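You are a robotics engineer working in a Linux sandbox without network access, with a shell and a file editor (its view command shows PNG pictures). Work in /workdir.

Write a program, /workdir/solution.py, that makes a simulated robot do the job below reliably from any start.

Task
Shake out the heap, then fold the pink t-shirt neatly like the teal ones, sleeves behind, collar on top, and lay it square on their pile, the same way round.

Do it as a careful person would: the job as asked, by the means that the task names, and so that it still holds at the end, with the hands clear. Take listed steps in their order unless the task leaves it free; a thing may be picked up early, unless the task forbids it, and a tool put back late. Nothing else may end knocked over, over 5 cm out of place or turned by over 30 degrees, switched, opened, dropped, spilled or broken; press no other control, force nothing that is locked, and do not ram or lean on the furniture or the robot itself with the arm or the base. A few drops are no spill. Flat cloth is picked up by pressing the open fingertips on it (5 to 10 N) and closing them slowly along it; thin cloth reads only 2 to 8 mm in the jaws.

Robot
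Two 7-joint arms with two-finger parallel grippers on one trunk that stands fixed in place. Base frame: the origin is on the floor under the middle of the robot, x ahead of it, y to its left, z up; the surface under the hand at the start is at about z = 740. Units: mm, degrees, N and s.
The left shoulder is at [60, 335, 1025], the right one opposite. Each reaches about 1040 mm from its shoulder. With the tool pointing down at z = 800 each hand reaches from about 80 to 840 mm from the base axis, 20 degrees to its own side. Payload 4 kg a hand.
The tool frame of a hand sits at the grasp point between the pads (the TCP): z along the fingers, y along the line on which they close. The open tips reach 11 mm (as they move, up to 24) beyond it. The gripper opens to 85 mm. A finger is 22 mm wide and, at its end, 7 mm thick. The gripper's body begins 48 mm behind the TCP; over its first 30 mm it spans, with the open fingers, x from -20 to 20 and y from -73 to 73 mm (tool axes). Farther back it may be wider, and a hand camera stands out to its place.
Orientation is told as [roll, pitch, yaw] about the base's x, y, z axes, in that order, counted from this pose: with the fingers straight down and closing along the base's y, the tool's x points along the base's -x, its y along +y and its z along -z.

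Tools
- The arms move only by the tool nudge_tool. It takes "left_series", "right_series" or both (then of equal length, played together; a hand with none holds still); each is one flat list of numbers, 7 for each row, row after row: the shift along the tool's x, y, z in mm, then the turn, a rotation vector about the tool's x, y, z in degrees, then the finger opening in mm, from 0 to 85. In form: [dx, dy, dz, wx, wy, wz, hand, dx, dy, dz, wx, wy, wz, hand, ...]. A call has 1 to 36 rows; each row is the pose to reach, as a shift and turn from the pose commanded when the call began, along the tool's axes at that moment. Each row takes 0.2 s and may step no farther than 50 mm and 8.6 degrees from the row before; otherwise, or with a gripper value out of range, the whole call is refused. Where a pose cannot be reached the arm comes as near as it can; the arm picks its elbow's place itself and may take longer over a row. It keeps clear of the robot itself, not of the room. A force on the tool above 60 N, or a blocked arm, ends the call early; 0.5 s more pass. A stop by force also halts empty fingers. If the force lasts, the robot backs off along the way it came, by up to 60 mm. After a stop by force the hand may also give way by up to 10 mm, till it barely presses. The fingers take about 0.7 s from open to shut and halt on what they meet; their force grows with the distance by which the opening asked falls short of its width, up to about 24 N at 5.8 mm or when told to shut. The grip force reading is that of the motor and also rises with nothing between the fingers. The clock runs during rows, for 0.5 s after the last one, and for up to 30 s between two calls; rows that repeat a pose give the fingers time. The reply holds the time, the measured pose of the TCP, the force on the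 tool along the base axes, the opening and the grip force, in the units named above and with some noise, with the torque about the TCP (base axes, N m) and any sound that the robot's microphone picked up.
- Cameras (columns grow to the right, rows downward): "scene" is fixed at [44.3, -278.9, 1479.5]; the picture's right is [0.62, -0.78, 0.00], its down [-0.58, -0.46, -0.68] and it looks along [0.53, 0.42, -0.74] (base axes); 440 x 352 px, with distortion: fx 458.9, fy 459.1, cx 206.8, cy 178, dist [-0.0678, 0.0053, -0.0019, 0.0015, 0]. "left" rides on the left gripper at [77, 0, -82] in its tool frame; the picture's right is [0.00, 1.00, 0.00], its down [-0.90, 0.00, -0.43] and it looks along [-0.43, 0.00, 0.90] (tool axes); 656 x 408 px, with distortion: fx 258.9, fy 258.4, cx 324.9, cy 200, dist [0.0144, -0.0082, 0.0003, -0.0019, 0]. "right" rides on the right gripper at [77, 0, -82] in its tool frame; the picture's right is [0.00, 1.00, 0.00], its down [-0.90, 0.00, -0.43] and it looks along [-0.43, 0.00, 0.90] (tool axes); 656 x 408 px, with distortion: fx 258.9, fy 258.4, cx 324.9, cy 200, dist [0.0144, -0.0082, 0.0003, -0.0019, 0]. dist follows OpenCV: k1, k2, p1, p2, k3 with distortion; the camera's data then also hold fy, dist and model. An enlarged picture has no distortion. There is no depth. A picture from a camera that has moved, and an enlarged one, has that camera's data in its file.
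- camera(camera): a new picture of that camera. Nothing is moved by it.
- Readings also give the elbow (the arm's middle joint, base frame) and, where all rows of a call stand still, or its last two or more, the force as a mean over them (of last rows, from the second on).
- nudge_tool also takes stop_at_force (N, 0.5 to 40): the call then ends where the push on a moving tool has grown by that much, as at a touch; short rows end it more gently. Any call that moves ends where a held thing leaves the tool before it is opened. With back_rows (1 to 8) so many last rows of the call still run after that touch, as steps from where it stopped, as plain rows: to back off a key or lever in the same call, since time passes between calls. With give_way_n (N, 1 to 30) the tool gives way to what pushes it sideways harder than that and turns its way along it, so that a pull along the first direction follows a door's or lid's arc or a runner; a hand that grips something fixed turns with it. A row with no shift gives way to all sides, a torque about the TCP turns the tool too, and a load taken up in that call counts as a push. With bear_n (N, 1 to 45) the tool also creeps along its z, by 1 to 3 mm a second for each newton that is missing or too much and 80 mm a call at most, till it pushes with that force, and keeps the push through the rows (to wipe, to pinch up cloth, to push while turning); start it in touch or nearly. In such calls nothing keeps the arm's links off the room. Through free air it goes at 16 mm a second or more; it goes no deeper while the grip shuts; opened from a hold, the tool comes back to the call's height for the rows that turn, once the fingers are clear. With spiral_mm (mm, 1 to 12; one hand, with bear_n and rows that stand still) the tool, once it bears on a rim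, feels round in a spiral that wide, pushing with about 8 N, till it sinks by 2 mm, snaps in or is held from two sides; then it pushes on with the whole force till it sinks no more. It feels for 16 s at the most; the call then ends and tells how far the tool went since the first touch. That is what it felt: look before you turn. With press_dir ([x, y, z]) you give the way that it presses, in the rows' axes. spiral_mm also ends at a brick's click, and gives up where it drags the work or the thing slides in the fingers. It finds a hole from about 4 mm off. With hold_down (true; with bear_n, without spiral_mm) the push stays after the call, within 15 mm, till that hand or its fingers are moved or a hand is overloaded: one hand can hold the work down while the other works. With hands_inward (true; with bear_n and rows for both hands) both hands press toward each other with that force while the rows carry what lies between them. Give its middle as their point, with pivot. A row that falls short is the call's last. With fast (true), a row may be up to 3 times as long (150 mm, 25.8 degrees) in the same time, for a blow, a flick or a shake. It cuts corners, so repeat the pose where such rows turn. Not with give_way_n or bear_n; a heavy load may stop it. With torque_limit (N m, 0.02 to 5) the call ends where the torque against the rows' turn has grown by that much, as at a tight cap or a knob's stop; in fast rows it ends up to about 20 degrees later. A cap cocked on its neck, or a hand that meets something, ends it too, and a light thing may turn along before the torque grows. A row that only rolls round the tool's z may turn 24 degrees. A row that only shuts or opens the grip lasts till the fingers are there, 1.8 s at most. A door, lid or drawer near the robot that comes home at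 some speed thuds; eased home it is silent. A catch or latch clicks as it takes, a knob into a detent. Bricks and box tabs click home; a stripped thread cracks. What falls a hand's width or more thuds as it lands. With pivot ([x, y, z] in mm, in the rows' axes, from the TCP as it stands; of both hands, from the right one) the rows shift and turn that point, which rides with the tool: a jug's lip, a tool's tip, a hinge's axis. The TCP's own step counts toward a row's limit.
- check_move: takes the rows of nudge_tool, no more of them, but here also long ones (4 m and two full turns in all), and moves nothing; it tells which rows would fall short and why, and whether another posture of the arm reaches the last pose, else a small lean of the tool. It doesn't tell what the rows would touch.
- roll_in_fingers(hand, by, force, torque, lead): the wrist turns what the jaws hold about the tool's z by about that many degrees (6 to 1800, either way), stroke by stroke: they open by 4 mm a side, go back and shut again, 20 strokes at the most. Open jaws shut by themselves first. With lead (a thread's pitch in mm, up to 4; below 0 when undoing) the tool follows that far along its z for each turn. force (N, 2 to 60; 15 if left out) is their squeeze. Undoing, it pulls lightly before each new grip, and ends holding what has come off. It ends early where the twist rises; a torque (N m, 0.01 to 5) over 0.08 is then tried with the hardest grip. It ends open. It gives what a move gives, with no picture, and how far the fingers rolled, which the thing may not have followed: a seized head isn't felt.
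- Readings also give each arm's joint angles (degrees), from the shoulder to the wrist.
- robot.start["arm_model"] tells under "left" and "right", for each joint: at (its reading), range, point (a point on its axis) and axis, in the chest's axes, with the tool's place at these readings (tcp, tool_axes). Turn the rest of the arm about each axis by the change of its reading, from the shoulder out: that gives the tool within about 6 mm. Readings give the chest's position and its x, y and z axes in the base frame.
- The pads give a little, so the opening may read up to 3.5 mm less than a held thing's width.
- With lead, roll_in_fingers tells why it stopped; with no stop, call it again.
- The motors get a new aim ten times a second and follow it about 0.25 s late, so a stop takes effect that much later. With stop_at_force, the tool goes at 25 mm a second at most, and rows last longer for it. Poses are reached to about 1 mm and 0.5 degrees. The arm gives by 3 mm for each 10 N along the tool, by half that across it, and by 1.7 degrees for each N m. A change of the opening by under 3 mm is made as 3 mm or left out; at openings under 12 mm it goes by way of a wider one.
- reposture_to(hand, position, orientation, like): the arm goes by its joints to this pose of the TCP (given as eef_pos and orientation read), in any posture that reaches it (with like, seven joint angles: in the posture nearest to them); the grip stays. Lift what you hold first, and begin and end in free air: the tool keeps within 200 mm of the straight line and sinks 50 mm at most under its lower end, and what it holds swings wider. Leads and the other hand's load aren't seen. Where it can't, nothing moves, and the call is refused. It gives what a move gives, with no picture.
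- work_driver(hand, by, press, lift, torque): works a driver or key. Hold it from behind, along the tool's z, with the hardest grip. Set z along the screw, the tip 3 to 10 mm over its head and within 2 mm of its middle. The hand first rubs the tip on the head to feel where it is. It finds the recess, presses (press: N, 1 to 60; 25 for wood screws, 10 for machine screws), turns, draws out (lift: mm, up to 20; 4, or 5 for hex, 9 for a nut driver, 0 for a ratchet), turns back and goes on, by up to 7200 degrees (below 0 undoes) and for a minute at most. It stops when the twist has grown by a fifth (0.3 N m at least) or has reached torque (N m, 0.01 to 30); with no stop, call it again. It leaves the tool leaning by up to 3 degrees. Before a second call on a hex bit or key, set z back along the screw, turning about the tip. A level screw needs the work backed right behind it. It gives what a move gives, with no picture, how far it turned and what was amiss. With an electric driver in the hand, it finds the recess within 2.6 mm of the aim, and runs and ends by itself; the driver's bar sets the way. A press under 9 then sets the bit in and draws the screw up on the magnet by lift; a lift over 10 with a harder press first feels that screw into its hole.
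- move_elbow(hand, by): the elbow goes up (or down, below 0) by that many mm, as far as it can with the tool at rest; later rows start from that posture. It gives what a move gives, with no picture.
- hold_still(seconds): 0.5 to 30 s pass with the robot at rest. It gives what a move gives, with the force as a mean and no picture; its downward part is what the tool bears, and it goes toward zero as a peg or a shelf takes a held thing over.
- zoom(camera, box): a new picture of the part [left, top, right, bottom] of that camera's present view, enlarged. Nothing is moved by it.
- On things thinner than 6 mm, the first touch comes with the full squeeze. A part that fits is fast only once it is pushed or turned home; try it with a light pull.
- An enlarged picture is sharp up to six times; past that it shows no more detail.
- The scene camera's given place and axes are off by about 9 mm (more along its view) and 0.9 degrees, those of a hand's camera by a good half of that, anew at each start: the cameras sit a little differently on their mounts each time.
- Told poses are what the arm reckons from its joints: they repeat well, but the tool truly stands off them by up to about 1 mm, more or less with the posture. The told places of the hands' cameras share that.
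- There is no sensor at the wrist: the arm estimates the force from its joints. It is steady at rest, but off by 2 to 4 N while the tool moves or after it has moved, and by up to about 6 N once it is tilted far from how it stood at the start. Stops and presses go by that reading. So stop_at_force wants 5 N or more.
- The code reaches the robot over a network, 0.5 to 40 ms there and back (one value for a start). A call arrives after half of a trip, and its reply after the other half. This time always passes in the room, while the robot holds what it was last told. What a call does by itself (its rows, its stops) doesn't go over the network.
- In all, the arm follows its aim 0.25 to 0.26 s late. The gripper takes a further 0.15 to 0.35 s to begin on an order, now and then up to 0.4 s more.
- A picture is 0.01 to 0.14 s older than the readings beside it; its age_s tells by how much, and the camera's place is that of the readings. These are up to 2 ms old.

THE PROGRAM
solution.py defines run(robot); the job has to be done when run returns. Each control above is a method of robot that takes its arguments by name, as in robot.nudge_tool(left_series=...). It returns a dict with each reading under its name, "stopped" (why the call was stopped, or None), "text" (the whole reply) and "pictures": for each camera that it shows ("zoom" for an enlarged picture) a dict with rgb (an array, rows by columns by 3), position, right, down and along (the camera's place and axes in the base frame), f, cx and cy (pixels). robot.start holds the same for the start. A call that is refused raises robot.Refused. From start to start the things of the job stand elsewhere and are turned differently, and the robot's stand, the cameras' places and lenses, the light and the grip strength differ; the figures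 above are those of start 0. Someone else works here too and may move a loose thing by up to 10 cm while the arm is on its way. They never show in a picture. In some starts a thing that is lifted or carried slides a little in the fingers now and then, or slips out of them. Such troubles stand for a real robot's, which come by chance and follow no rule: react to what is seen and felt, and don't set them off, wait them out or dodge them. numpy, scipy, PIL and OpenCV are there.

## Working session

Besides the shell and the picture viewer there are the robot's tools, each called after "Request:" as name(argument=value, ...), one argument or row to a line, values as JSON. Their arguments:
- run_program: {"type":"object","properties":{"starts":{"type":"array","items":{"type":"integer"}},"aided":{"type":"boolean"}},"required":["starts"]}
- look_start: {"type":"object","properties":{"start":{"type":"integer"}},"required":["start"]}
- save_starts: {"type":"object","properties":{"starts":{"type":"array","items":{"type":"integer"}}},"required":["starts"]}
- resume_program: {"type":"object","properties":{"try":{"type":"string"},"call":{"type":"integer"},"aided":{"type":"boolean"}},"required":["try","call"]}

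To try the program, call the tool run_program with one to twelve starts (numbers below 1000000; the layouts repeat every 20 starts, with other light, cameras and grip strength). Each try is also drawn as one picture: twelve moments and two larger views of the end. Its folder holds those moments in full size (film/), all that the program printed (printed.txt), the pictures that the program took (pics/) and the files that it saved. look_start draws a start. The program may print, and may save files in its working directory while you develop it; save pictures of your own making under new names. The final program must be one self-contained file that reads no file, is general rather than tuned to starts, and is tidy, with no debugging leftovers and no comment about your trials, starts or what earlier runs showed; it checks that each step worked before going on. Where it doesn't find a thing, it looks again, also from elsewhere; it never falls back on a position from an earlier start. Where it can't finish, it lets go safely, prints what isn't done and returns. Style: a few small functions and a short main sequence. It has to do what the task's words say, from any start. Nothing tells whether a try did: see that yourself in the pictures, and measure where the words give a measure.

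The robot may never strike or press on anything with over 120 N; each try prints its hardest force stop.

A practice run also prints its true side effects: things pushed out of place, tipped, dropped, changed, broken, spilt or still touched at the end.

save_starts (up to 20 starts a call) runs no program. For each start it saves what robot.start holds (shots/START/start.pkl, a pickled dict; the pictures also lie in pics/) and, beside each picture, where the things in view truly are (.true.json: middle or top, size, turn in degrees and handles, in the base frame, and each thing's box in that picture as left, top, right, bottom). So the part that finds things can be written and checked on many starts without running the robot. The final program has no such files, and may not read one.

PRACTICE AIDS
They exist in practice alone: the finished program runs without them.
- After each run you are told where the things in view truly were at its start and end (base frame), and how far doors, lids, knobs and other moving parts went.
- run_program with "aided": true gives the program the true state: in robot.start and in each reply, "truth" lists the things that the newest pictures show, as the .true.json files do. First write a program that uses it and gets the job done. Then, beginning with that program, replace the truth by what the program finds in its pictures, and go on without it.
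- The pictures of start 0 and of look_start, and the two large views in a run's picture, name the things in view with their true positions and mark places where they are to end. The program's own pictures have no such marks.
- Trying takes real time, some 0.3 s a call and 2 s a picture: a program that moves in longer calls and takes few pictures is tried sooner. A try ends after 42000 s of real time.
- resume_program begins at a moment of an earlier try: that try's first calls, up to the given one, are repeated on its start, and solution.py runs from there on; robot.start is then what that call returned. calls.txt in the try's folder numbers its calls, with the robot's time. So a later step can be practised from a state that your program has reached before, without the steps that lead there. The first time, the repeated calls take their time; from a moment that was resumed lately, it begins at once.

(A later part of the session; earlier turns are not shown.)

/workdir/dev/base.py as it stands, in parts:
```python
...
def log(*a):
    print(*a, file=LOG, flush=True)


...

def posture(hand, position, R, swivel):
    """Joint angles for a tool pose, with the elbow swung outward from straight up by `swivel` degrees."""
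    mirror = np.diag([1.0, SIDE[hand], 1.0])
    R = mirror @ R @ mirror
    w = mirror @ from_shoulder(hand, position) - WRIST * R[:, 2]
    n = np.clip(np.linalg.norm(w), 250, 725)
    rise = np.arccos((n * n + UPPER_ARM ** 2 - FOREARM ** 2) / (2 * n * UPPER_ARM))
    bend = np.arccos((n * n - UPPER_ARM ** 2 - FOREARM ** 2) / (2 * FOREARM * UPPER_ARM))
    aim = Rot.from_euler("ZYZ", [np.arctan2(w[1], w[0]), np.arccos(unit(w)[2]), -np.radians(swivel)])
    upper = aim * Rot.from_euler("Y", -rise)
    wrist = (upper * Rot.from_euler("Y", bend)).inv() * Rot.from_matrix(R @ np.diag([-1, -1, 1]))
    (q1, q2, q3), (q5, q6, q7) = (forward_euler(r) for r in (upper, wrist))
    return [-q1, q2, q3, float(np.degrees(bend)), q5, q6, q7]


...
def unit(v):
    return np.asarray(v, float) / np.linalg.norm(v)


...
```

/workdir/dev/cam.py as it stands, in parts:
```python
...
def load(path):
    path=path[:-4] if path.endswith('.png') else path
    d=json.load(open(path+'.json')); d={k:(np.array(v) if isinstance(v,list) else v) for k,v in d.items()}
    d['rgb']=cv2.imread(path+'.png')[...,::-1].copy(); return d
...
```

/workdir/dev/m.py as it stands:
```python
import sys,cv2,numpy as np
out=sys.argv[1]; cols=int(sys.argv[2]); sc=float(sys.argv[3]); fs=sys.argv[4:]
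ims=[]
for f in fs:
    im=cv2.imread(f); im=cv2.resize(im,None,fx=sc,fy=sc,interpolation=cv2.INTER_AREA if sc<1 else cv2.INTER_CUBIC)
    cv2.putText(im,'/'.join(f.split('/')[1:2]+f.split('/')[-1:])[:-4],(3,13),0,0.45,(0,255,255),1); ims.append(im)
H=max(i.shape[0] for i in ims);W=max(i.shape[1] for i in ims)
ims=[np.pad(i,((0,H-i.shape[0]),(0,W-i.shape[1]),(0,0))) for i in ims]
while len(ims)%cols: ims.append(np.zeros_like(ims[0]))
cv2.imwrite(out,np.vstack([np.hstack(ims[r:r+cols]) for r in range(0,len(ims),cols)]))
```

Request:
run_program(
  starts=[0,1,2,3,5,7,8,9,11,12,15,18],
  aided=true,
)

```text
start 0: the program crashed; ended at 26 s after 8 calls; force stops 0; side effects: none; picture: runs/014_start0/film.png
truly, at the start (base frame, mm): pink t-shirt middle [443.0, 0.0, 768.0], its own corners (two of the hem, then the upper outer ends) [[466.0, -62.0, 742.0], [518.0, 13.0, 742.0], [522.0, 54.0, 741.0], [403.0, -85.0, 741.0]], the middle of its top edge [401.0, 92.0, 742.0], 20% lying open; folded teal t-shirt middle [403.0, 333.0, 779.0], turned -85.0 degrees; folded teal t-shirt middle [415.0, 340.0, 758.0], turned -87.0 degrees; ironing pad middle [408.0, 338.0, 744.0], turned -86.0 degrees; washing tub middle [635.0, -333.0, 780.0], turned 172.0 degrees
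truly, at the end (base frame, mm): pink t-shirt middle [443.0, 0.0, 768.0], its own corners (two of the hem, then the upper outer ends) [[466.0, -62.0, 742.0], [518.0, 13.0, 742.0], [522.0, 54.0, 741.0], [403.0, -85.0, 741.0]], the middle of its top edge [401.0, 92.0, 742.0], 20% lying open; washing tub middle [635.0, -333.0, 780.0], turned 172.0 degrees
Traceback (most recent call last):
  File "solution.py", line 404, in run
    P = [t for t in o['truth'] if 'teal' in t['name']][0]['centre']
        ~~~~~~~~~~~~~~~~~~~~~~~~~~~~~~~~~~~~~~~~~~~~~~^^^
IndexError: list index out of range

start 1: the program crashed; ended at 26 s after 8 calls; force stops 0; side effects: none; picture: runs/014_start1/film.png
truly, at the start (base frame, mm): pink t-shirt middle [440.0, -101.0, 768.0], its own corners (two of the hem, then the upper outer ends) [[450.0, -165.0, 742.0], [517.0, -103.0, 742.0], [530.0, -64.0, 741.0], [384.0, -175.0, 741.0]], the middle of its top edge [418.0, -1.0, 742.0], 21% lying open; folded teal t-shirt middle [417.0, 257.0, 779.0], turned -84.0 degrees; folded teal t-shirt middle [429.0, 265.0, 758.0], turned -87.0 degrees; ironing pad middle [421.0, 262.0, 744.0], turned -86.0 degrees; washing tub middle [674.0, -431.0, 780.0], turned 176.0 degrees
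truly, at the end (base frame, mm): pink t-shirt middle [440.0, -101.0, 768.0], its own corners (two of the hem, then the upper outer ends) [[450.0, -165.0, 742.0], [517.0, -103.0, 742.0], [530.0, -64.0, 741.0], [384.0, -175.0, 741.0]], the middle of its top edge [418.0, -1.0, 742.0], 21% lying open; washing tub middle [674.0, -431.0, 780.0], turned 176.0 degrees
Traceback (most recent call last):
  File "solution.py", line 404, in run
    P = [t for t in o['truth'] if 'teal' in t['name']][0]['centre']
        ~~~~~~~~~~~~~~~~~~~~~~~~~~~~~~~~~~~~~~~~~~~~~~^^^
IndexError: list index out of range

start 2: the program crashed; ended at 25 s after 8 calls; force stops 0; side effects: none; picture: runs/014_start2/film.png
truly, at the start (base frame, mm): pink t-shirt middle [533.0, -48.0, 768.0], its own corners (two of the hem, then the upper outer ends) [[493.0, -100.0, 742.0], [584.0, -105.0, 742.0], [620.0, -87.0, 741.0], [440.0, -58.0, 741.0]], the middle of its top edge [589.0, 37.0, 742.0], 20% lying open; folded teal t-shirt middle [461.0, 344.0, 779.0], turned -96.0 degrees; folded teal t-shirt middle [471.0, 342.0, 758.0], turned -98.0 degrees; ironing pad middle [466.0, 348.0, 744.0], turned -97.0 degrees
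truly, at the end (base frame, mm): pink t-shirt middle [533.0, -48.0, 768.0], its own corners (two of the hem, then the upper outer ends) [[493.0, -100.0, 742.0], [584.0, -105.0, 742.0], [620.0, -87.0, 741.0], [440.0, -58.0, 741.0]], the middle of its top edge [589.0, 37.0, 742.0], 20% lying open
Traceback (most recent call last):
  File "solution.py", line 404, in run
    P = [t for t in o['truth'] if 'teal' in t['name']][0]['centre']
        ~~~~~~~~~~~~~~~~~~~~~~~~~~~~~~~~~~~~~~~~~~~~~~^^^
IndexError: list index out of range

start 3: the program crashed; ended at 25 s after 8 calls; force stops 0; side effects: none; picture: runs/014_start3/film.png
truly, at the start (base frame, mm): pink t-shirt middle [435.0, -149.0, 768.0], its own corners (two of the hem, then the upper outer ends) [[412.0, -211.0, 742.0], [501.0, -189.0, 742.0], [531.0, -162.0, 741.0], [349.0, -186.0, 741.0]], the middle of its top edge [465.0, -52.0, 742.0], 21% lying open; folded teal t-shirt middle [447.0, 236.0, 779.0], turned -98.0 degrees; folded teal t-shirt middle [457.0, 232.0, 758.0], turned -101.0 degrees; washing tub middle [653.0, -472.0, 780.0], turned -176.0 degrees; ironing pad middle [452.0, 240.0, 744.0], turned -99.0 degrees
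truly, at the end (base frame, mm): pink t-shirt middle [435.0, -149.0, 768.0], its own corners (two of the hem, then the upper outer ends) [[412.0, -211.0, 742.0], [501.0, -189.0, 742.0], [531.0, -162.0, 741.0], [349.0, -186.0, 741.0]], the middle of its top edge [465.0, -52.0, 742.0], 21% lying open; washing tub middle [653.0, -472.0, 780.0], turned -176.0 degrees
Traceback (most recent call last):
  File "solution.py", line 404, in run
    P = [t for t in o['truth'] if 'teal' in t['name']][0]['centre']
        ~~~~~~~~~~~~~~~~~~~~~~~~~~~~~~~~~~~~~~~~~~~~~~^^^
IndexError: list index out of range

start 5: the program crashed; ended at 26 s after 8 calls; force stops 0; side effects: none; picture: runs/014_start5/film.png
truly, at the start (base frame, mm): pink t-shirt middle [489.0, 21.0, 768.0], its own corners (two of the hem, then the upper outer ends) [[479.0, 86.0, 742.0], [412.0, 22.0, 742.0], [401.0, -17.0, 741.0], [545.0, 96.0, 741.0]], the middle of its top edge [513.0, -78.0, 742.0], 20% lying open; folded teal t-shirt middle [419.0, 442.0, 779.0], turned -78.0 degrees; folded teal t-shirt middle [430.0, 454.0, 758.0], turned -81.0 degrees; ironing pad middle [423.0, 447.0, 744.0], turned -79.0 degrees
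truly, at the end (base frame, mm): pink t-shirt middle [489.0, 21.0, 768.0], its own corners (two of the hem, then the upper outer ends) [[479.0, 86.0, 742.0], [412.0, 22.0, 742.0], [401.0, -17.0, 741.0], [545.0, 96.0, 741.0]], the middle of its top edge [513.0, -78.0, 742.0], 20% lying open; washing tub middle [690.0, -347.0, 780.0], turned -179.0 degrees
Traceback (most recent call last):
  File "solution.py", line 404, in run
    P = [t for t in o['truth'] if 'teal' in t['name']][0]['centre']
        ~~~~~~~~~~~~~~~~~~~~~~~~~~~~~~~~~~~~~~~~~~~~~~^^^
IndexError: list index out of range

start 7: the program crashed; ended at 26 s after 8 calls; force stops 0; side effects: none; picture: runs/014_start7/film.png
truly, at the start (base frame, mm): pink t-shirt middle [479.0, 12.0, 768.0], its own corners (two of the hem, then the upper outer ends) [[414.0, 15.0, 742.0], [462.0, -63.0, 742.0], [497.0, -83.0, 741.0], [418.0, 82.0, 741.0]], the middle of its top edge [581.0, 14.0, 742.0], 20% lying open; folded teal t-shirt middle [448.0, 325.0, 779.0], turned -68.0 degrees; washing tub middle [694.0, -333.0, 780.0], turned -174.0 degrees; folded teal t-shirt middle [456.0, 333.0, 758.0], turned -71.0 degrees; ironing pad middle [451.0, 331.0, 744.0], turned -69.0 degrees
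truly, at the end (base frame, mm): pink t-shirt middle [479.0, 12.0, 768.0], its own corners (two of the hem, then the upper outer ends) [[414.0, 15.0, 742.0], [462.0, -63.0, 742.0], [497.0, -83.0, 741.0], [418.0, 82.0, 741.0]], the middle of its top edge [581.0, 14.0, 742.0], 20% lying open; washing tub middle [694.0, -333.0, 780.0], turned -174.0 degrees
Traceback (most recent call last):
  File "solution.py", line 404, in run
    P = [t for t in o['truth'] if 'teal' in t['name']][0]['centre']
        ~~~~~~~~~~~~~~~~~~~~~~~~~~~~~~~~~~~~~~~~~~~~~~^^^
IndexError: list index out of range

start 8: the program crashed; ended at 25 s after 8 calls; force stops 0; side effects: none; picture: runs/014_start8/film.png
truly, at the start (base frame, mm): pink t-shirt middle [435.0, -99.0, 768.0], its own corners (two of the hem, then the upper outer ends) [[409.0, -160.0, 742.0], [499.0, -141.0, 742.0], [530.0, -115.0, 741.0], [348.0, -133.0, 741.0]], the middle of its top edge [468.0, -3.0, 742.0], 20% lying open; washing tub middle [692.0, -431.0, 780.0], turned 174.0 degrees; folded teal t-shirt middle [422.0, 273.0, 779.0], turned -77.0 degrees; folded teal t-shirt middle [433.0, 285.0, 758.0], turned -80.0 degrees; ironing pad middle [426.0, 279.0, 744.0], turned -78.0 degrees
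truly, at the end (base frame, mm): pink t-shirt middle [435.0, -99.0, 768.0], its own corners (two of the hem, then the upper outer ends) [[409.0, -160.0, 742.0], [499.0, -141.0, 742.0], [530.0, -115.0, 741.0], [348.0, -133.0, 741.0]], the middle of its top edge [468.0, -3.0, 742.0], 20% lying open; washing tub middle [692.0, -431.0, 780.0], turned 174.0 degrees
Traceback (most recent call last):
  File "solution.py", line 404, in run
    P = [t for t in o['truth'] if 'teal' in t['name']][0]['centre']
        ~~~~~~~~~~~~~~~~~~~~~~~~~~~~~~~~~~~~~~~~~~~~~~^^^
IndexError: list index out of range

start 9: the program crashed; ended at 26 s after 8 calls; force stops 0; side effects: none; picture: runs/014_start9/film.png
truly, at the start (base frame, mm): pink t-shirt middle [484.0, 19.0, 768.0], its own corners (two of the hem, then the upper outer ends) [[442.0, 69.0, 742.0], [417.0, -19.0, 742.0], [427.0, -58.0, 741.0], [493.0, 112.0, 741.0]], the middle of its top edge [555.0, -54.0, 742.0], 20% lying open; folded teal t-shirt middle [444.0, 331.0, 779.0], turned -120.0 degrees; folded teal t-shirt middle [453.0, 334.0, 758.0], turned -123.0 degrees; ironing pad middle [451.0, 333.0, 744.0], turned -122.0 degrees; washing tub middle [687.0, -342.0, 780.0], turned 178.0 degrees
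truly, at the end (base frame, mm): pink t-shirt middle [484.0, 19.0, 768.0], its own corners (two of the hem, then the upper outer ends) [[442.0, 69.0, 742.0], [417.0, -19.0, 742.0], [427.0, -58.0, 741.0], [493.0, 112.0, 741.0]], the middle of its top edge [555.0, -54.0, 742.0], 20% lying open; washing tub middle [687.0, -342.0, 780.0], turned 178.0 degrees
Traceback (most recent call last):
  File "solution.py", line 404, in run
    P = [t for t in o['truth'] if 'teal' in t['name']][0]['centre']
        ~~~~~~~~~~~~~~~~~~~~~~~~~~~~~~~~~~~~~~~~~~~~~~^^^
IndexError: list index out of range

start 11: the program crashed; ended at 26 s after 8 calls; force stops 0; side effects: none; picture: runs/014_start11/film.png
truly, at the start (base frame, mm): pink t-shirt middle [536.0, -80.0, 768.0], its own corners (two of the hem, then the upper outer ends) [[502.0, -23.0, 742.0], [463.0, -106.0, 742.0], [466.0, -147.0, 741.0], [560.0, 10.0, 741.0]], the middle of its top edge [593.0, -164.0, 742.0], 20% lying open; folded teal t-shirt middle [497.0, 285.0, 779.0], turned -94.0 degrees; folded teal t-shirt middle [507.0, 284.0, 758.0], turned -97.0 degrees; ironing pad middle [503.0, 289.0, 744.0], turned -96.0 degrees
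truly, at the end (base frame, mm): pink t-shirt middle [536.0, -80.0, 768.0], its own corners (two of the hem, then the upper outer ends) [[502.0, -23.0, 742.0], [463.0, -106.0, 742.0], [466.0, -147.0, 741.0], [560.0, 10.0, 741.0]], the middle of its top edge [593.0, -164.0, 742.0], 20% lying open; washing tub middle [726.0, -444.0, 780.0], turned 175.0 degrees
Traceback (most recent call last):
  File "solution.py", line 404, in run
    P = [t for t in o['truth'] if 'teal' in t['name']][0]['centre']
        ~~~~~~~~~~~~~~~~~~~~~~~~~~~~~~~~~~~~~~~~~~~~~~^^^
IndexError: list index out of range

start 12: the program crashed; ended at 26 s after 8 calls; force stops 0; side effects: none; picture: runs/014_start12/film.png
truly, at the start (base frame, mm): pink t-shirt middle [500.0, -94.0, 768.0], its own corners (two of the hem, then the upper outer ends) [[563.0, -113.0, 742.0], [535.0, -26.0, 742.0], [506.0, 2.0, 741.0], [542.0, -177.0, 741.0]], the middle of its top edge [401.0, -71.0, 742.0], 20% lying open; folded teal t-shirt middle [484.0, 264.0, 779.0], turned -79.0 degrees; folded teal t-shirt middle [495.0, 276.0, 758.0], turned -82.0 degrees; ironing pad middle [488.0, 270.0, 744.0], turned -81.0 degrees
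truly, at the end (base frame, mm): pink t-shirt middle [500.0, -94.0, 768.0], its own corners (two of the hem, then the upper outer ends) [[563.0, -113.0, 742.0], [535.0, -26.0, 742.0], [506.0, 2.0, 741.0], [542.0, -177.0, 741.0]], the middle of its top edge [401.0, -71.0, 742.0], 20% lying open; washing tub middle [741.0, -437.0, 780.0], turned 170.0 degrees
Traceback (most recent call last):
  File "solution.py", line 404, in run
    P = [t for t in o['truth'] if 'teal' in t['name']][0]['centre']
        ~~~~~~~~~~~~~~~~~~~~~~~~~~~~~~~~~~~~~~~~~~~~~~^^^
IndexError: list index out of range

start 15: the program crashed; ended at 27 s after 8 calls; force stops 0; side effects: none; picture: runs/014_start15/film.png
truly, at the start (base frame, mm): pink t-shirt middle [447.0, -48.0, 768.0], its own corners (two of the hem, then the upper outer ends) [[494.0, -94.0, 742.0], [509.0, -3.0, 742.0], [495.0, 35.0, 741.0], [448.0, -142.0, 741.0]], the middle of its top edge [369.0, 17.0, 742.0], 20% lying open; folded teal t-shirt middle [456.0, 294.0, 779.0], turned -123.0 degrees; folded teal t-shirt middle [464.0, 296.0, 758.0], turned -125.0 degrees; ironing pad middle [462.0, 295.0, 744.0], turned -124.0 degrees; washing tub middle [698.0, -401.0, 780.0], turned -180.0 degrees
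truly, at the end (base frame, mm): pink t-shirt middle [447.0, -48.0, 768.0], its own corners (two of the hem, then the upper outer ends) [[494.0, -94.0, 742.0], [509.0, -3.0, 742.0], [495.0, 35.0, 741.0], [448.0, -142.0, 741.0]], the middle of its top edge [369.0, 17.0, 742.0], 20% lying open; washing tub middle [698.0, -401.0, 780.0], turned -180.0 degrees
Traceback (most recent call last):
  File "solution.py", line 404, in run
    P = [t for t in o['truth'] if 'teal' in t['name']][0]['centre']
        ~~~~~~~~~~~~~~~~~~~~~~~~~~~~~~~~~~~~~~~~~~~~~~^^^
IndexError: list index out of range

start 18: the program crashed; ended at 26 s after 8 calls; force stops 0; side effects: none; picture: runs/014_start18/film.png
truly, at the start (base frame, mm): pink t-shirt middle [497.0, -48.0, 768.0], its own corners (two of the hem, then the upper outer ends) [[545.0, -93.0, 742.0], [559.0, -2.0, 742.0], [544.0, 36.0, 741.0], [499.0, -141.0, 741.0]], the middle of its top edge [418.0, 16.0, 742.0], 20% lying open; folded teal t-shirt middle [503.0, 327.0, 779.0], turned -90.0 degrees; folded teal t-shirt middle [513.0, 330.0, 758.0], turned -92.0 degrees; ironing pad middle [508.0, 332.0, 744.0], turned -91.0 degrees
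truly, at the end (base frame, mm): pink t-shirt middle [497.0, -48.0, 768.0], its own corners (two of the hem, then the upper outer ends) [[545.0, -93.0, 742.0], [559.0, -2.0, 742.0], [544.0, 36.0, 741.0], [499.0, -141.0, 741.0]], the middle of its top edge [418.0, 16.0, 742.0], 20% lying open; washing tub middle [719.0, -386.0, 780.0], turned -174.0 degrees
Traceback (most recent call last):
  File "solution.py", line 404, in run
    P = [t for t in o['truth'] if 'teal' in t['name']][0]['centre']
        ~~~~~~~~~~~~~~~~~~~~~~~~~~~~~~~~~~~~~~~~~~~~~~^^^
IndexError: list index out of range
```

```bash
cd /workdir; cat runs/014_start0/log.txt; ls runs/014_start0/pics/*.png; python3 dev/m.py view/a.png 4 0.6 $(ls runs/014_start0/pics/*.png | tail -4)
```

```text
  place r 8.1  [470.5, -279.7, 1039.7] [ 8. 15. -0. 90.  0. 75. -8.] [6, 15, -1, 90, 0, 75, -7]
  place l 16.4  [469.8, 279.7, 1039.8] [ 8. 15. -0. 90.  0. 75. -8.] [6, 15, -1, 90, 0, 75, -7]
  place l 19.3  [399.1, -0.1, 1250.4] [ 56.  15.  -0.  56.  18.  97. -52.] [55, 14, -1, 57, 18, 96, -52]
  place l 25.7  [441.0, 41.2, 1250.3] [ 25.  17.   0.  52. -20. 100.  60.] [24, 17, 0, 52, -20, 100, 61]
runs/014_start0/pics/000_left.png
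runs/014_start0/pics/000_right.png
runs/014_start0/pics/000_scene.png
runs/014_start0/pics/006_left.png
runs/014_start0/pics/007_zoom.png
runs/014_start0/pics/010_left.png
runs/014_start0/pics/011_zoom.png
```

View /workdir/view/a.png

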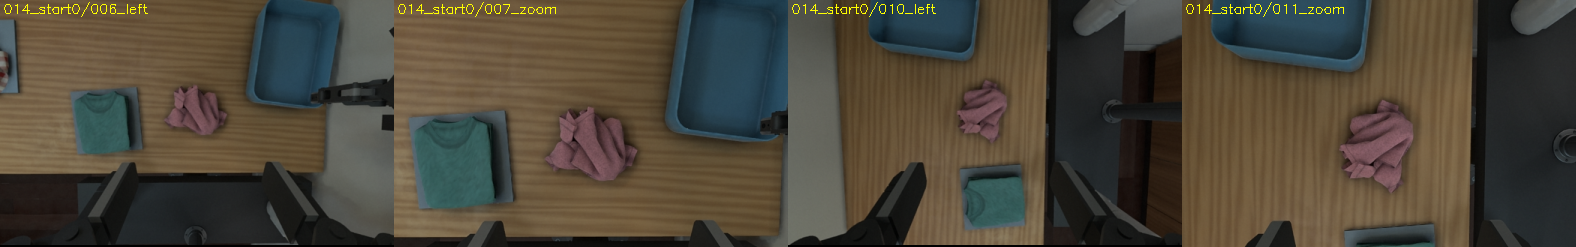

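```bash
cd /workdir; cat > dev/see.py <<'E'


TABLE = 740.0
CORNER = np.array([980.0, 680.0])
GRID = np.stack(np.meshgrid(np.arange(CORNER[0], 160, -1), np.arange(CORNER[1], -520, -1), indexing="ij"), -1).astype(np.float32)
FINGERS = np.array([[[246, 245], [186, 245], [80, 365], [0, 355], [0, 408], [185, 408], [250, 315]],
                    [[412, 245], [477, 245], [580, 365], [656, 355], [656, 408], [475, 408], [408, 315]]])


def project(pic, xy, z):
    d = np.concatenate([xy, np.full_like(xy[..., :1], z)], -1) - np.float32(pic["position"])
    x, y, depth = (d @ np.float32(pic[k]) for k in ("right", "down", "along"))
    x, y = x / np.maximum(depth, 1), y / np.maximum(depth, 1)
    k1, k2, p1, p2, _ = pic.get("dist", np.zeros(5))
    r = np.minimum(x * x + y * y, 3)
    s = 1 + k1 * r + k2 * r * r
    u = pic["f"] * (x * s + 2 * p1 * x * y + p2 * (r + 2 * x * x)) + pic["cx"]
    v = pic.get("fy", pic["f"]) * (y * s + p1 * (r + 2 * y * y) + 2 * p2 * x * y) + pic["cy"]
    return np.float32(u), np.float32(v)


def from_above(pic, z):
    """The picture laid on the level z, at 1 mm a pixel, with GRID as its places."""
    return cv2.remap(pic["rgb"], *project(pic, GRID, z), cv2.INTER_LINEAR)


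def sample(image, xy):
    return ndimage.map_coordinates(image, np.moveaxis(CORNER - xy, -1, 0), order=1, mode="nearest", output=np.float32)


def camera_axes(pic):
    return np.array([pic["right"], pic["down"], pic["along"]]).T


def corrected(pic, tilt):
    right, down, along = (camera_axes(pic) @ Rot.from_rotvec(tilt).as_matrix()).T
    return {**pic, "right": right, "down": down, "along": along}


def mount_error(first, second):
    """The turn of the camera on its mount that makes two views from one place agree."""
    a, b = (cv2.cvtColor(from_above(p, TABLE), cv2.COLOR_RGB2GRAY).astype(np.float32) for p in (first, second))
    rays = []
    for i, j in itertools.product(range(20, a.shape[0] - 120, 50), range(20, a.shape[1] - 120, 50)):
        patch, around = a[i:i + 100, j:j + 100], b[i - 20:i + 120, j - 20:j + 120]
        if patch.min() > 0 and around.min() > 0:
            _, best, _, (dj, di) = cv2.minMaxLoc(cv2.matchTemplate(around, patch, cv2.TM_CCOEFF_NORMED))
            if best > 0.9:
                places = GRID[i + 50, j + 50], GRID[i + 30 + di, j + 30 + dj]
                rays.append([camera_axes(p).T @ unit(np.append(xy, TABLE) - p["position"]) for p, xy in zip((first, second), places)])

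    def misfit(tilt):
        u, v = (np.array(rays)[:, k] @ camera_axes(corrected(p, tilt)).T for k, p in enumerate((first, second)))
        shift = np.subtract(first["position"], second["position"]) / (first["position"][2] - TABLE)
        return np.append((u / -u[:, 2:] - v / -v[:, 2:] + shift * [1, 1, 0])[:, :2] * 600, tilt * 100)

    return least_squares(misfit, np.zeros(3), loss="cauchy").x if len(rays) > 5 else np.zeros(3)
E
cat > dev/off.py <<'E'
import sys,os,pickle,glob,re,itertools,json
from scipy.optimize import least_squares
os.chdir('/tmp'); exec(open('/workdir/dev/base.py').read()); os.chdir('/workdir')
exec(open('/workdir/dev/see.py').read())
def runs(n): return sorted(glob.glob(f'/workdir/runs/{n}_*'),key=lambda d:int(re.findall(r'start(\d+)',d)[0]))
def num(d): return int(re.findall(r'start(\d+)',d)[0])
def px(p): return (int(round(CORNER[1]-p[1])),int(round(CORNER[0]-p[0])))
def sheet(ims,cols,out='/workdir/view/a.png'):
    H=max(i.shape[0] for i in ims);W=max(i.shape[1] for i in ims)
    ims=[np.pad(i,((0,H-i.shape[0]),(0,W-i.shape[1]),(0,0))) for i in ims]
    while len(ims)%cols: ims.append(np.zeros_like(ims[0]))
    cv2.imwrite(out,np.vstack([np.hstack(ims[r:r+cols]) for r in range(0,len(ims),cols)])[...,::-1])
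E
cat > /tmp/c.py <<'E'
exec(open('/workdir/dev/off.py').read())
sys.path.insert(0,'dev'); from layouts import L
ims=[]
for d in runs('014'):
    a,b=(pickle.load(open(f'{d}/{k}.pkl','rb')) for k in 'ab')
    t0=time.time(); tilt=mount_error(a['zoom0'],b['zoom0'])
    print(num(d),np.round(np.degrees(tilt),2),round(time.time()-t0,1),a['zoom0']['rgb'].shape,[round(float(np.median(x['rgb'][100:200,300:380,0]))) for x in (a['wide'],a['zoom0'])])
    T=L[num(d)]
    for k,z in (('ironing pad',748),):
        im=from_above(corrected(a['wide'],tilt),z); t=T[k]
        an=np.radians(t['yaw']);e=np.array([np.cos(an),np.sin(an)]);n=np.array([-e[1],e[0]]);c=np.array(t['centre'][:2])
        im=np.clip(im*(150/np.median(im[400:600,600:800].max(-1))),0,255).astype(np.uint8)
        for i,j in ((1,1),(1,-1),(-1,-1),(-1,1)): cv2.drawMarker(im,px(c+i*e*t['size'][0]/2+j*n*t['size'][1]/2),(255,0,0),cv2.MARKER_CROSS,14)
        u,v=px(c); ims.append(im[v-175:v+175,u-175:u+175])
sheet(ims,4)
E
python3 /tmp/c.py
```

```text
0 [ 0.46  0.09 -4.81] 0.2 (412, 656, 3) [95, 98]
1 [ 0.22  0.14 -0.21] 0.1 (412, 656, 3) [97, 94]
2 [ 0.62  0.14 -0.03] 0.1 (412, 656, 3) [125, 123]
3 [-0.39  0.42 -0.13] 0.1 (412, 656, 3) [99, 97]
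5 [ 0.3   0.17 -0.14] 0.2 (412, 656, 3) [100, 97]
7 [-0.1   0.27  0.05] 0.1 (412, 656, 3) [99, 103]
8 [-1.06 -0.25 -0.11] 0.1 (412, 656, 3) [120, 122]
9 [ 0.61  0.03 -0.09] 0.1 (412, 656, 3) [97, 99]
11 [-0.38  0.13 -0.26] 0.1 (412, 656, 3) [93, 87]
12 [-0.16  0.33  0.05] 0.1 (412, 656, 3) [91, 91]
15 [-0.19  0.45 -0.14] 0.1 (412, 656, 3) [101, 102]
18 [0.49 0.34 0.04] 0.1 (412, 656, 3) [98, 93]
```

View /workdir/view/a.png

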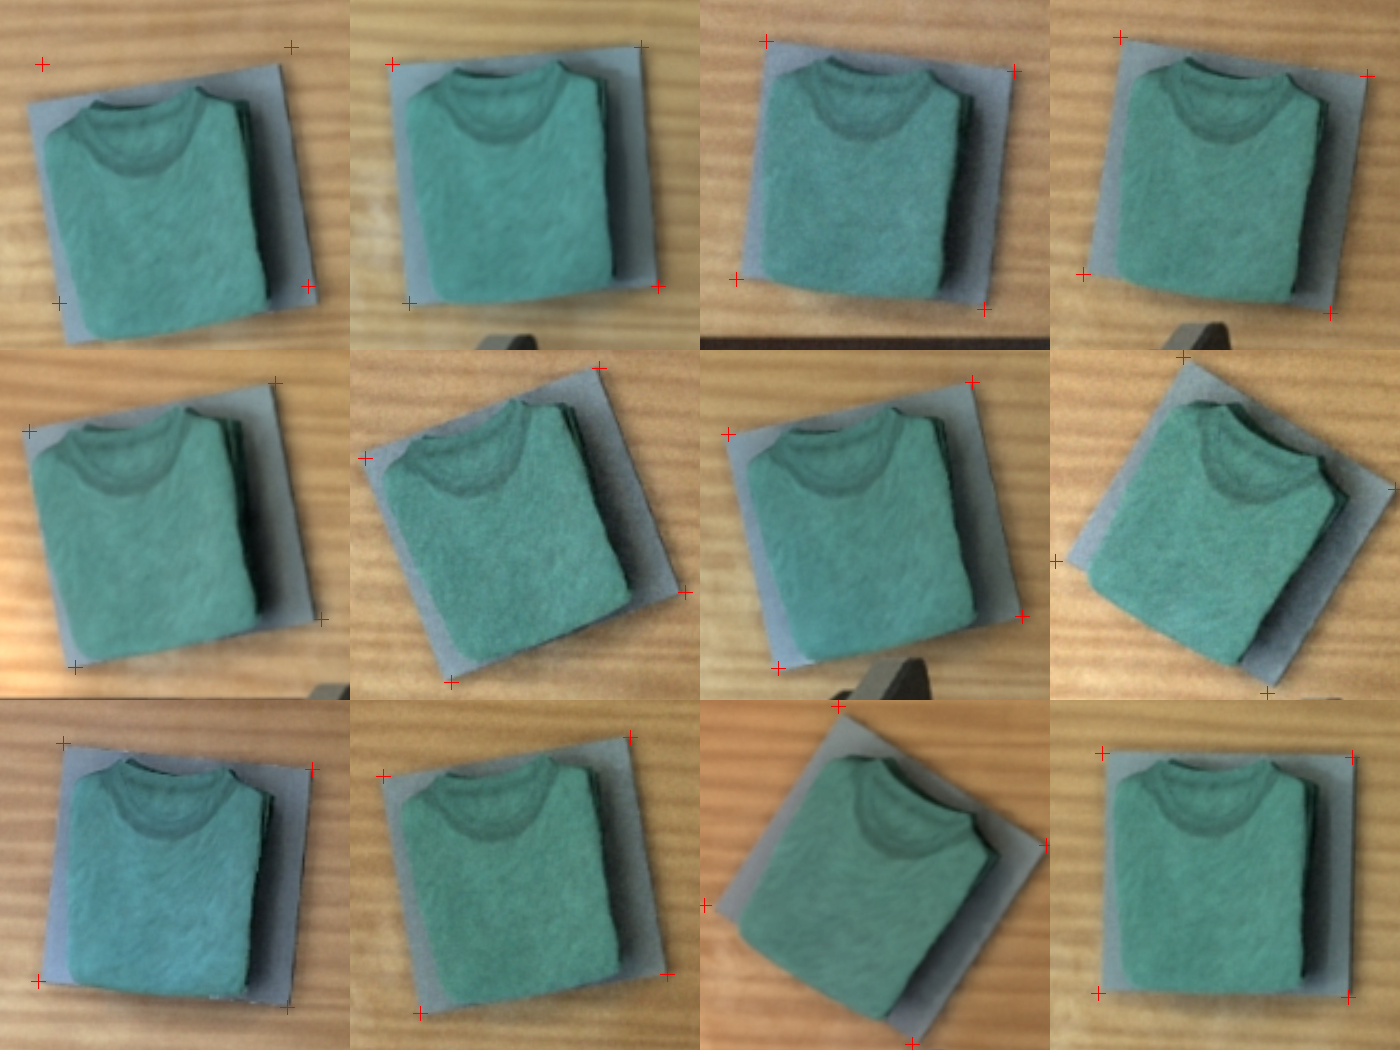

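```bash
cd /workdir; python3 - <<'E'
s=open('dev/see.py').read()
i=s.index('def camera_axes')
s=s[:i]+'''def window(image, centre, half):
    i, j = np.round(CORNER - centre).astype(int)
    return image[max(i - half, 0):i + half + 1, max(j - half, 0):j + half + 1]


def displacement(first, second, centre, half, reach, z):
    """How much farther the second picture sees the things round `centre` than the first does."""
    a, b = (cv2.cvtColor(from_above(p, z), cv2.COLOR_RGB2GRAY) for p in (first, second))
    match = cv2.matchTemplate(window(b, centre, half + reach), window(a, centre, half), cv2.TM_CCOEFF_NORMED)
    return reach - np.array(np.unravel_index(match.argmax(), match.shape))


def image_plane(pic):
    return np.array([pic["right"], pic["down"]]).T


def mount_error(first, second):
    """The shift of the camera in its own plane that makes two views, a quarter turn apart, agree."""
    seen = displacement(first, second, np.array(first["position"][:2]), 130, 25, TABLE)
    return np.linalg.solve((image_plane(first) - image_plane(second))[:2], seen)


def corrected(pic, error):
    return {**pic, "position": pic["position"] + image_plane(pic) @ error}


def tints(rgb):
    """Redness and blueness against green, both counted from the wood of the table."""
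    c = np.log(cv2.GaussianBlur(rgb.astype(np.float32), (0, 0), 1.3) + 3)
    red, blue = c[..., 0] - c[..., 1], c[..., 2] - c[..., 1]
    wood = (red > 0.1) & (blue < -0.15) & (rgb.max(-1) > 40)
    return red - np.median(red[wood]), blue - np.median(blue[wood]), c[..., 1] - np.median(c[..., 1][wood])
'''
open('dev/see.py','w').write(s)
E
cat > /tmp/c.py <<'E'
exec(open('/workdir/dev/off.py').read())
sys.path.insert(0,'dev'); from layouts import L
ims=[]
H=np.zeros((300,400,3),np.float32)
for d in runs('014'):
    a,b=(pickle.load(open(f'{d}/{k}.pkl','rb')) for k in 'ab')
    err=mount_error(a['zoom0'],b['zoom0'])
    im=from_above(corrected(a['wide'],err),745); u,v,l=tints(im); T=L[num(d)]
    q=lambda c,h:' '.join('%.2f..%.2f'%tuple(np.percentile(window(x,np.array(c[:2]),h),[1,99])) for x in (u,v,l))
    print(num(d),np.round(err,1),'pink',q(T['pink t-shirt']['centre'],45),'| teal',q(T['teal1']['centre'],60),'| wood',q((750,0),110))
    wood=(abs(u)<0.16)&(v<0.2)&(v>-0.25)&(l>-0.9); pink=(u>-0.1)&(v>0.27)&(l>-1.5)
    o=im.copy(); o[wood]=(o[wood]*0.5+(100,100,0)); o[pink]=(255,0,255); o[(u<-0.55)&(v<0.62)]=(0,255,0)
    ims.append(cv2.resize(o,None,fx=.3,fy=.3,interpolation=cv2.INTER_AREA))
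sheet(ims,4)
E
python3 /tmp/c.py
```

```text
0 [-2.5 -5.5] pink 0.13..0.26 0.37..0.43 -0.87..0.02 | teal -0.74..-0.67 0.30..0.34 -0.18..0.12 | wood -0.01..0.05 -0.11..0.00 -0.19..0.05
1 [ 2. -2.] pink 0.11..0.25 0.44..0.50 -0.91..0.03 | teal -0.75..-0.68 0.33..0.35 -0.18..0.11 | wood -0.11..0.04 -0.06..0.29 -3.19..0.11
2 [ 2. -7.] pink 0.13..0.24 0.33..0.43 -0.79..0.01 | teal -0.75..-0.65 0.29..0.35 -0.13..0.17 | wood -0.02..0.06 -0.10..0.03 -0.20..0.11
3 [4.5 4.5] pink 0.10..0.24 0.40..0.47 -0.93..0.06 | teal -0.75..-0.66 0.30..0.35 -0.19..0.13 | wood -0.22..0.06 -0.10..0.39 -3.35..0.08
5 [ 1.5 -3.5] pink 0.11..0.26 0.41..0.47 -1.09..0.07 | teal -0.91..-0.62 0.28..0.37 -1.42..0.14 | wood -0.02..0.04 -0.07..0.01 -0.18..0.07
7 [3. 1.] pink 0.13..0.28 0.36..0.45 -1.00..0.01 | teal -0.75..-0.64 0.27..0.33 -0.56..0.13 | wood -0.04..0.06 -0.12..0.07 -2.12..0.06
8 [-3.  12.1] pink 0.10..0.25 0.39..0.48 -0.95..0.06 | teal -0.73..-0.65 0.33..0.40 -0.21..0.09 | wood -0.19..0.04 -0.10..0.42 -3.58..0.12
9 [ 0.5 -6.5] pink 0.12..0.28 0.38..0.47 -1.08..0.04 | teal -0.74..-0.64 0.31..0.38 -0.25..0.13 | wood -0.03..0.04 -0.11..0.00 -0.18..0.07
11 [1.5 4.5] pink 0.14..0.26 0.36..0.44 -0.81..-0.02 | teal -0.77..-0.68 0.34..0.39 -0.10..0.25 | wood -0.22..0.06 -0.14..0.32 -3.25..0.06
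12 [4. 2.] pink 0.14..0.30 0.38..0.48 -0.97..-0.01 | teal -0.76..-0.67 0.31..0.35 -0.18..0.14 | wood -0.21..0.05 -0.08..0.41 -3.23..0.11
15 [5. 2.] pink 0.11..0.27 0.39..0.48 -0.83..0.05 | teal -0.74..-0.66 0.33..0.38 -0.23..0.09 | wood -0.29..0.03 -0.07..0.45 -3.34..0.08
18 [ 5. -5.] pink 0.13..0.27 0.38..0.47 -1.02..-0.01 | teal -0.74..-0.65 0.32..0.35 -0.21..0.10 | wood -0.02..0.04 -0.07..0.01 -0.25..0.09
```

View /workdir/view/a.png

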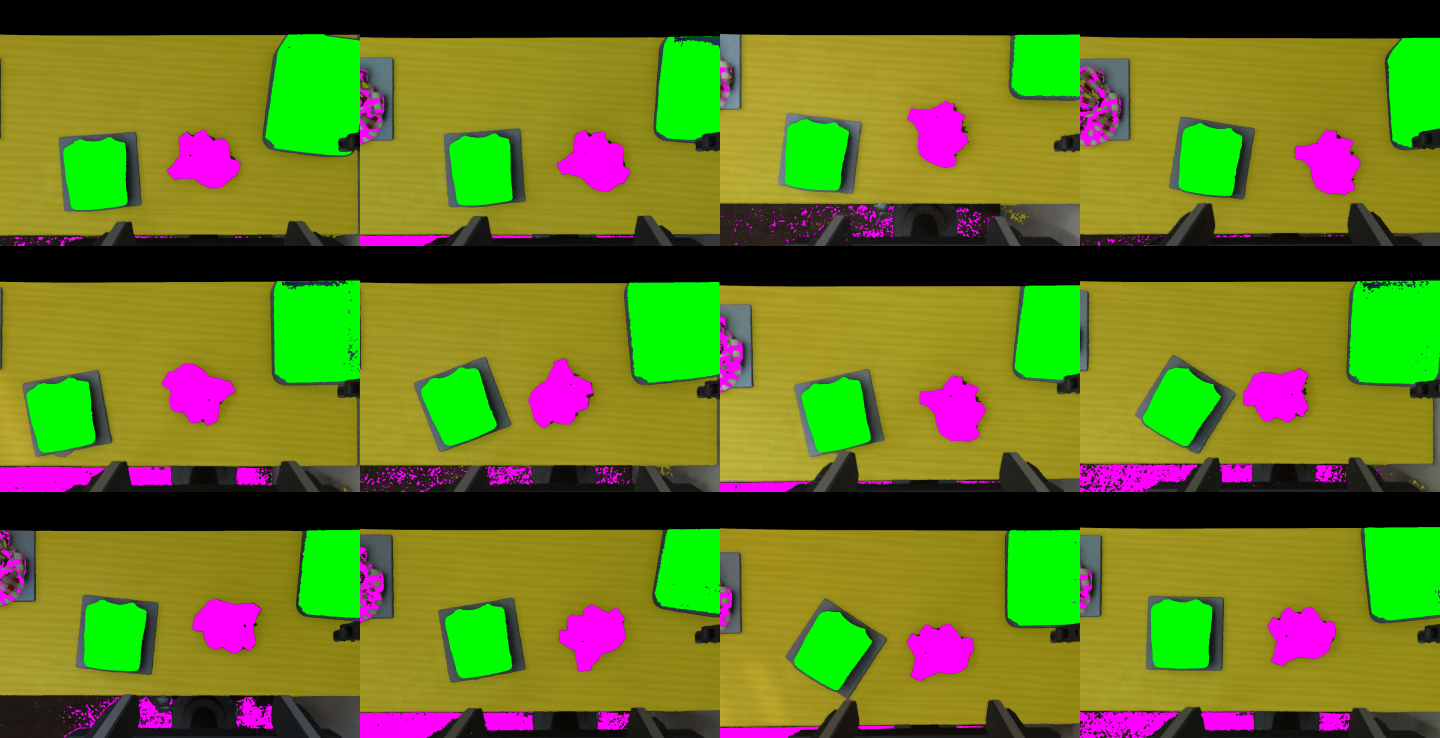

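```bash
cd /workdir; ls runs/005_start0/look*; python3 dev/looks.py 005 0.5 2,3,4 3; sed -n '/^def run/,$p' runs/005_start0/solution.py
```

```text
runs/005_start0/look1.png
runs/005_start0/look2.png
runs/005_start0/look3.png
runs/005_start0/look4.png
def run(robot):
    A = Arms(robot)
    rng = np.random.default_rng()
    m, t = look(A)
    P = GRID[m]; c = P.mean(0); yc = c[1] + 30
    a = rng.uniform(0, 6.28); d = np.array([np.cos(a), np.sin(a)])
    for k in range(2):
        p = tip(m, d); log('tip', p, d)
        h = 'left' if p[1] > 0 else 'right'
        pinch(A, {h: (p, yaw_for(h, p, d))})
        hang_and_lay(A, h, yc)
        m, t = look(A)
        d = np.array([1., 0])
    p, q = tip(m, d), tip(m, -d)
    log('tips', p, q)
    pinch(A, {'left': (p, yaw_for('left', p, d)), 'right': (q, yaw_for('right', q, d))})
    w = np.linalg.norm(p - q)
    def both(c, z, a, w, **k):
        e = np.array([-np.sin(np.radians(a)), np.cos(np.radians(a))])
        return {h: at(np.array(c) + SIDE[h] * e * w / 2, z, **{n: v * SIDE[h] for n, v in k.items()}) for h in HANDS}
    c = (p + q) / 2; a0 = heading(p - q) - 90
    A.go(both(c, 900, a0, w * .9), both((500, 30), 1100, a0 / 2, w * .9), both((500, 30), 1170, 0, w, yaw=90), step=100)
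    T(A.robot.camera(camera='scene'))
    A.go(both((500, 30), 1170, 0, w + 120), stop_at_force=5)
    T(A.robot.camera(camera='scene'))
    w = np.linalg.norm(A.pose['left'][:2] - A.pose['right'][:2]) - 10; log('width', w)
    A.go(*[both((500 + dx, 30), 1170 + dz, 0, w) for dx, dz in ((60, 0), (-60, 0), (60, 0), (-60, 0), (0, 0))], step=140)
    T(A.robot.camera(camera='scene'))
    A.go(both((360, 30), 1150, 0, w), both((400, 30), 1020, 0, w), both((540, 80), 880, 10, w), both((690, 130), 800, 15, w), step=60)
    release(A, HANDS)
    m, t = look(A)
```

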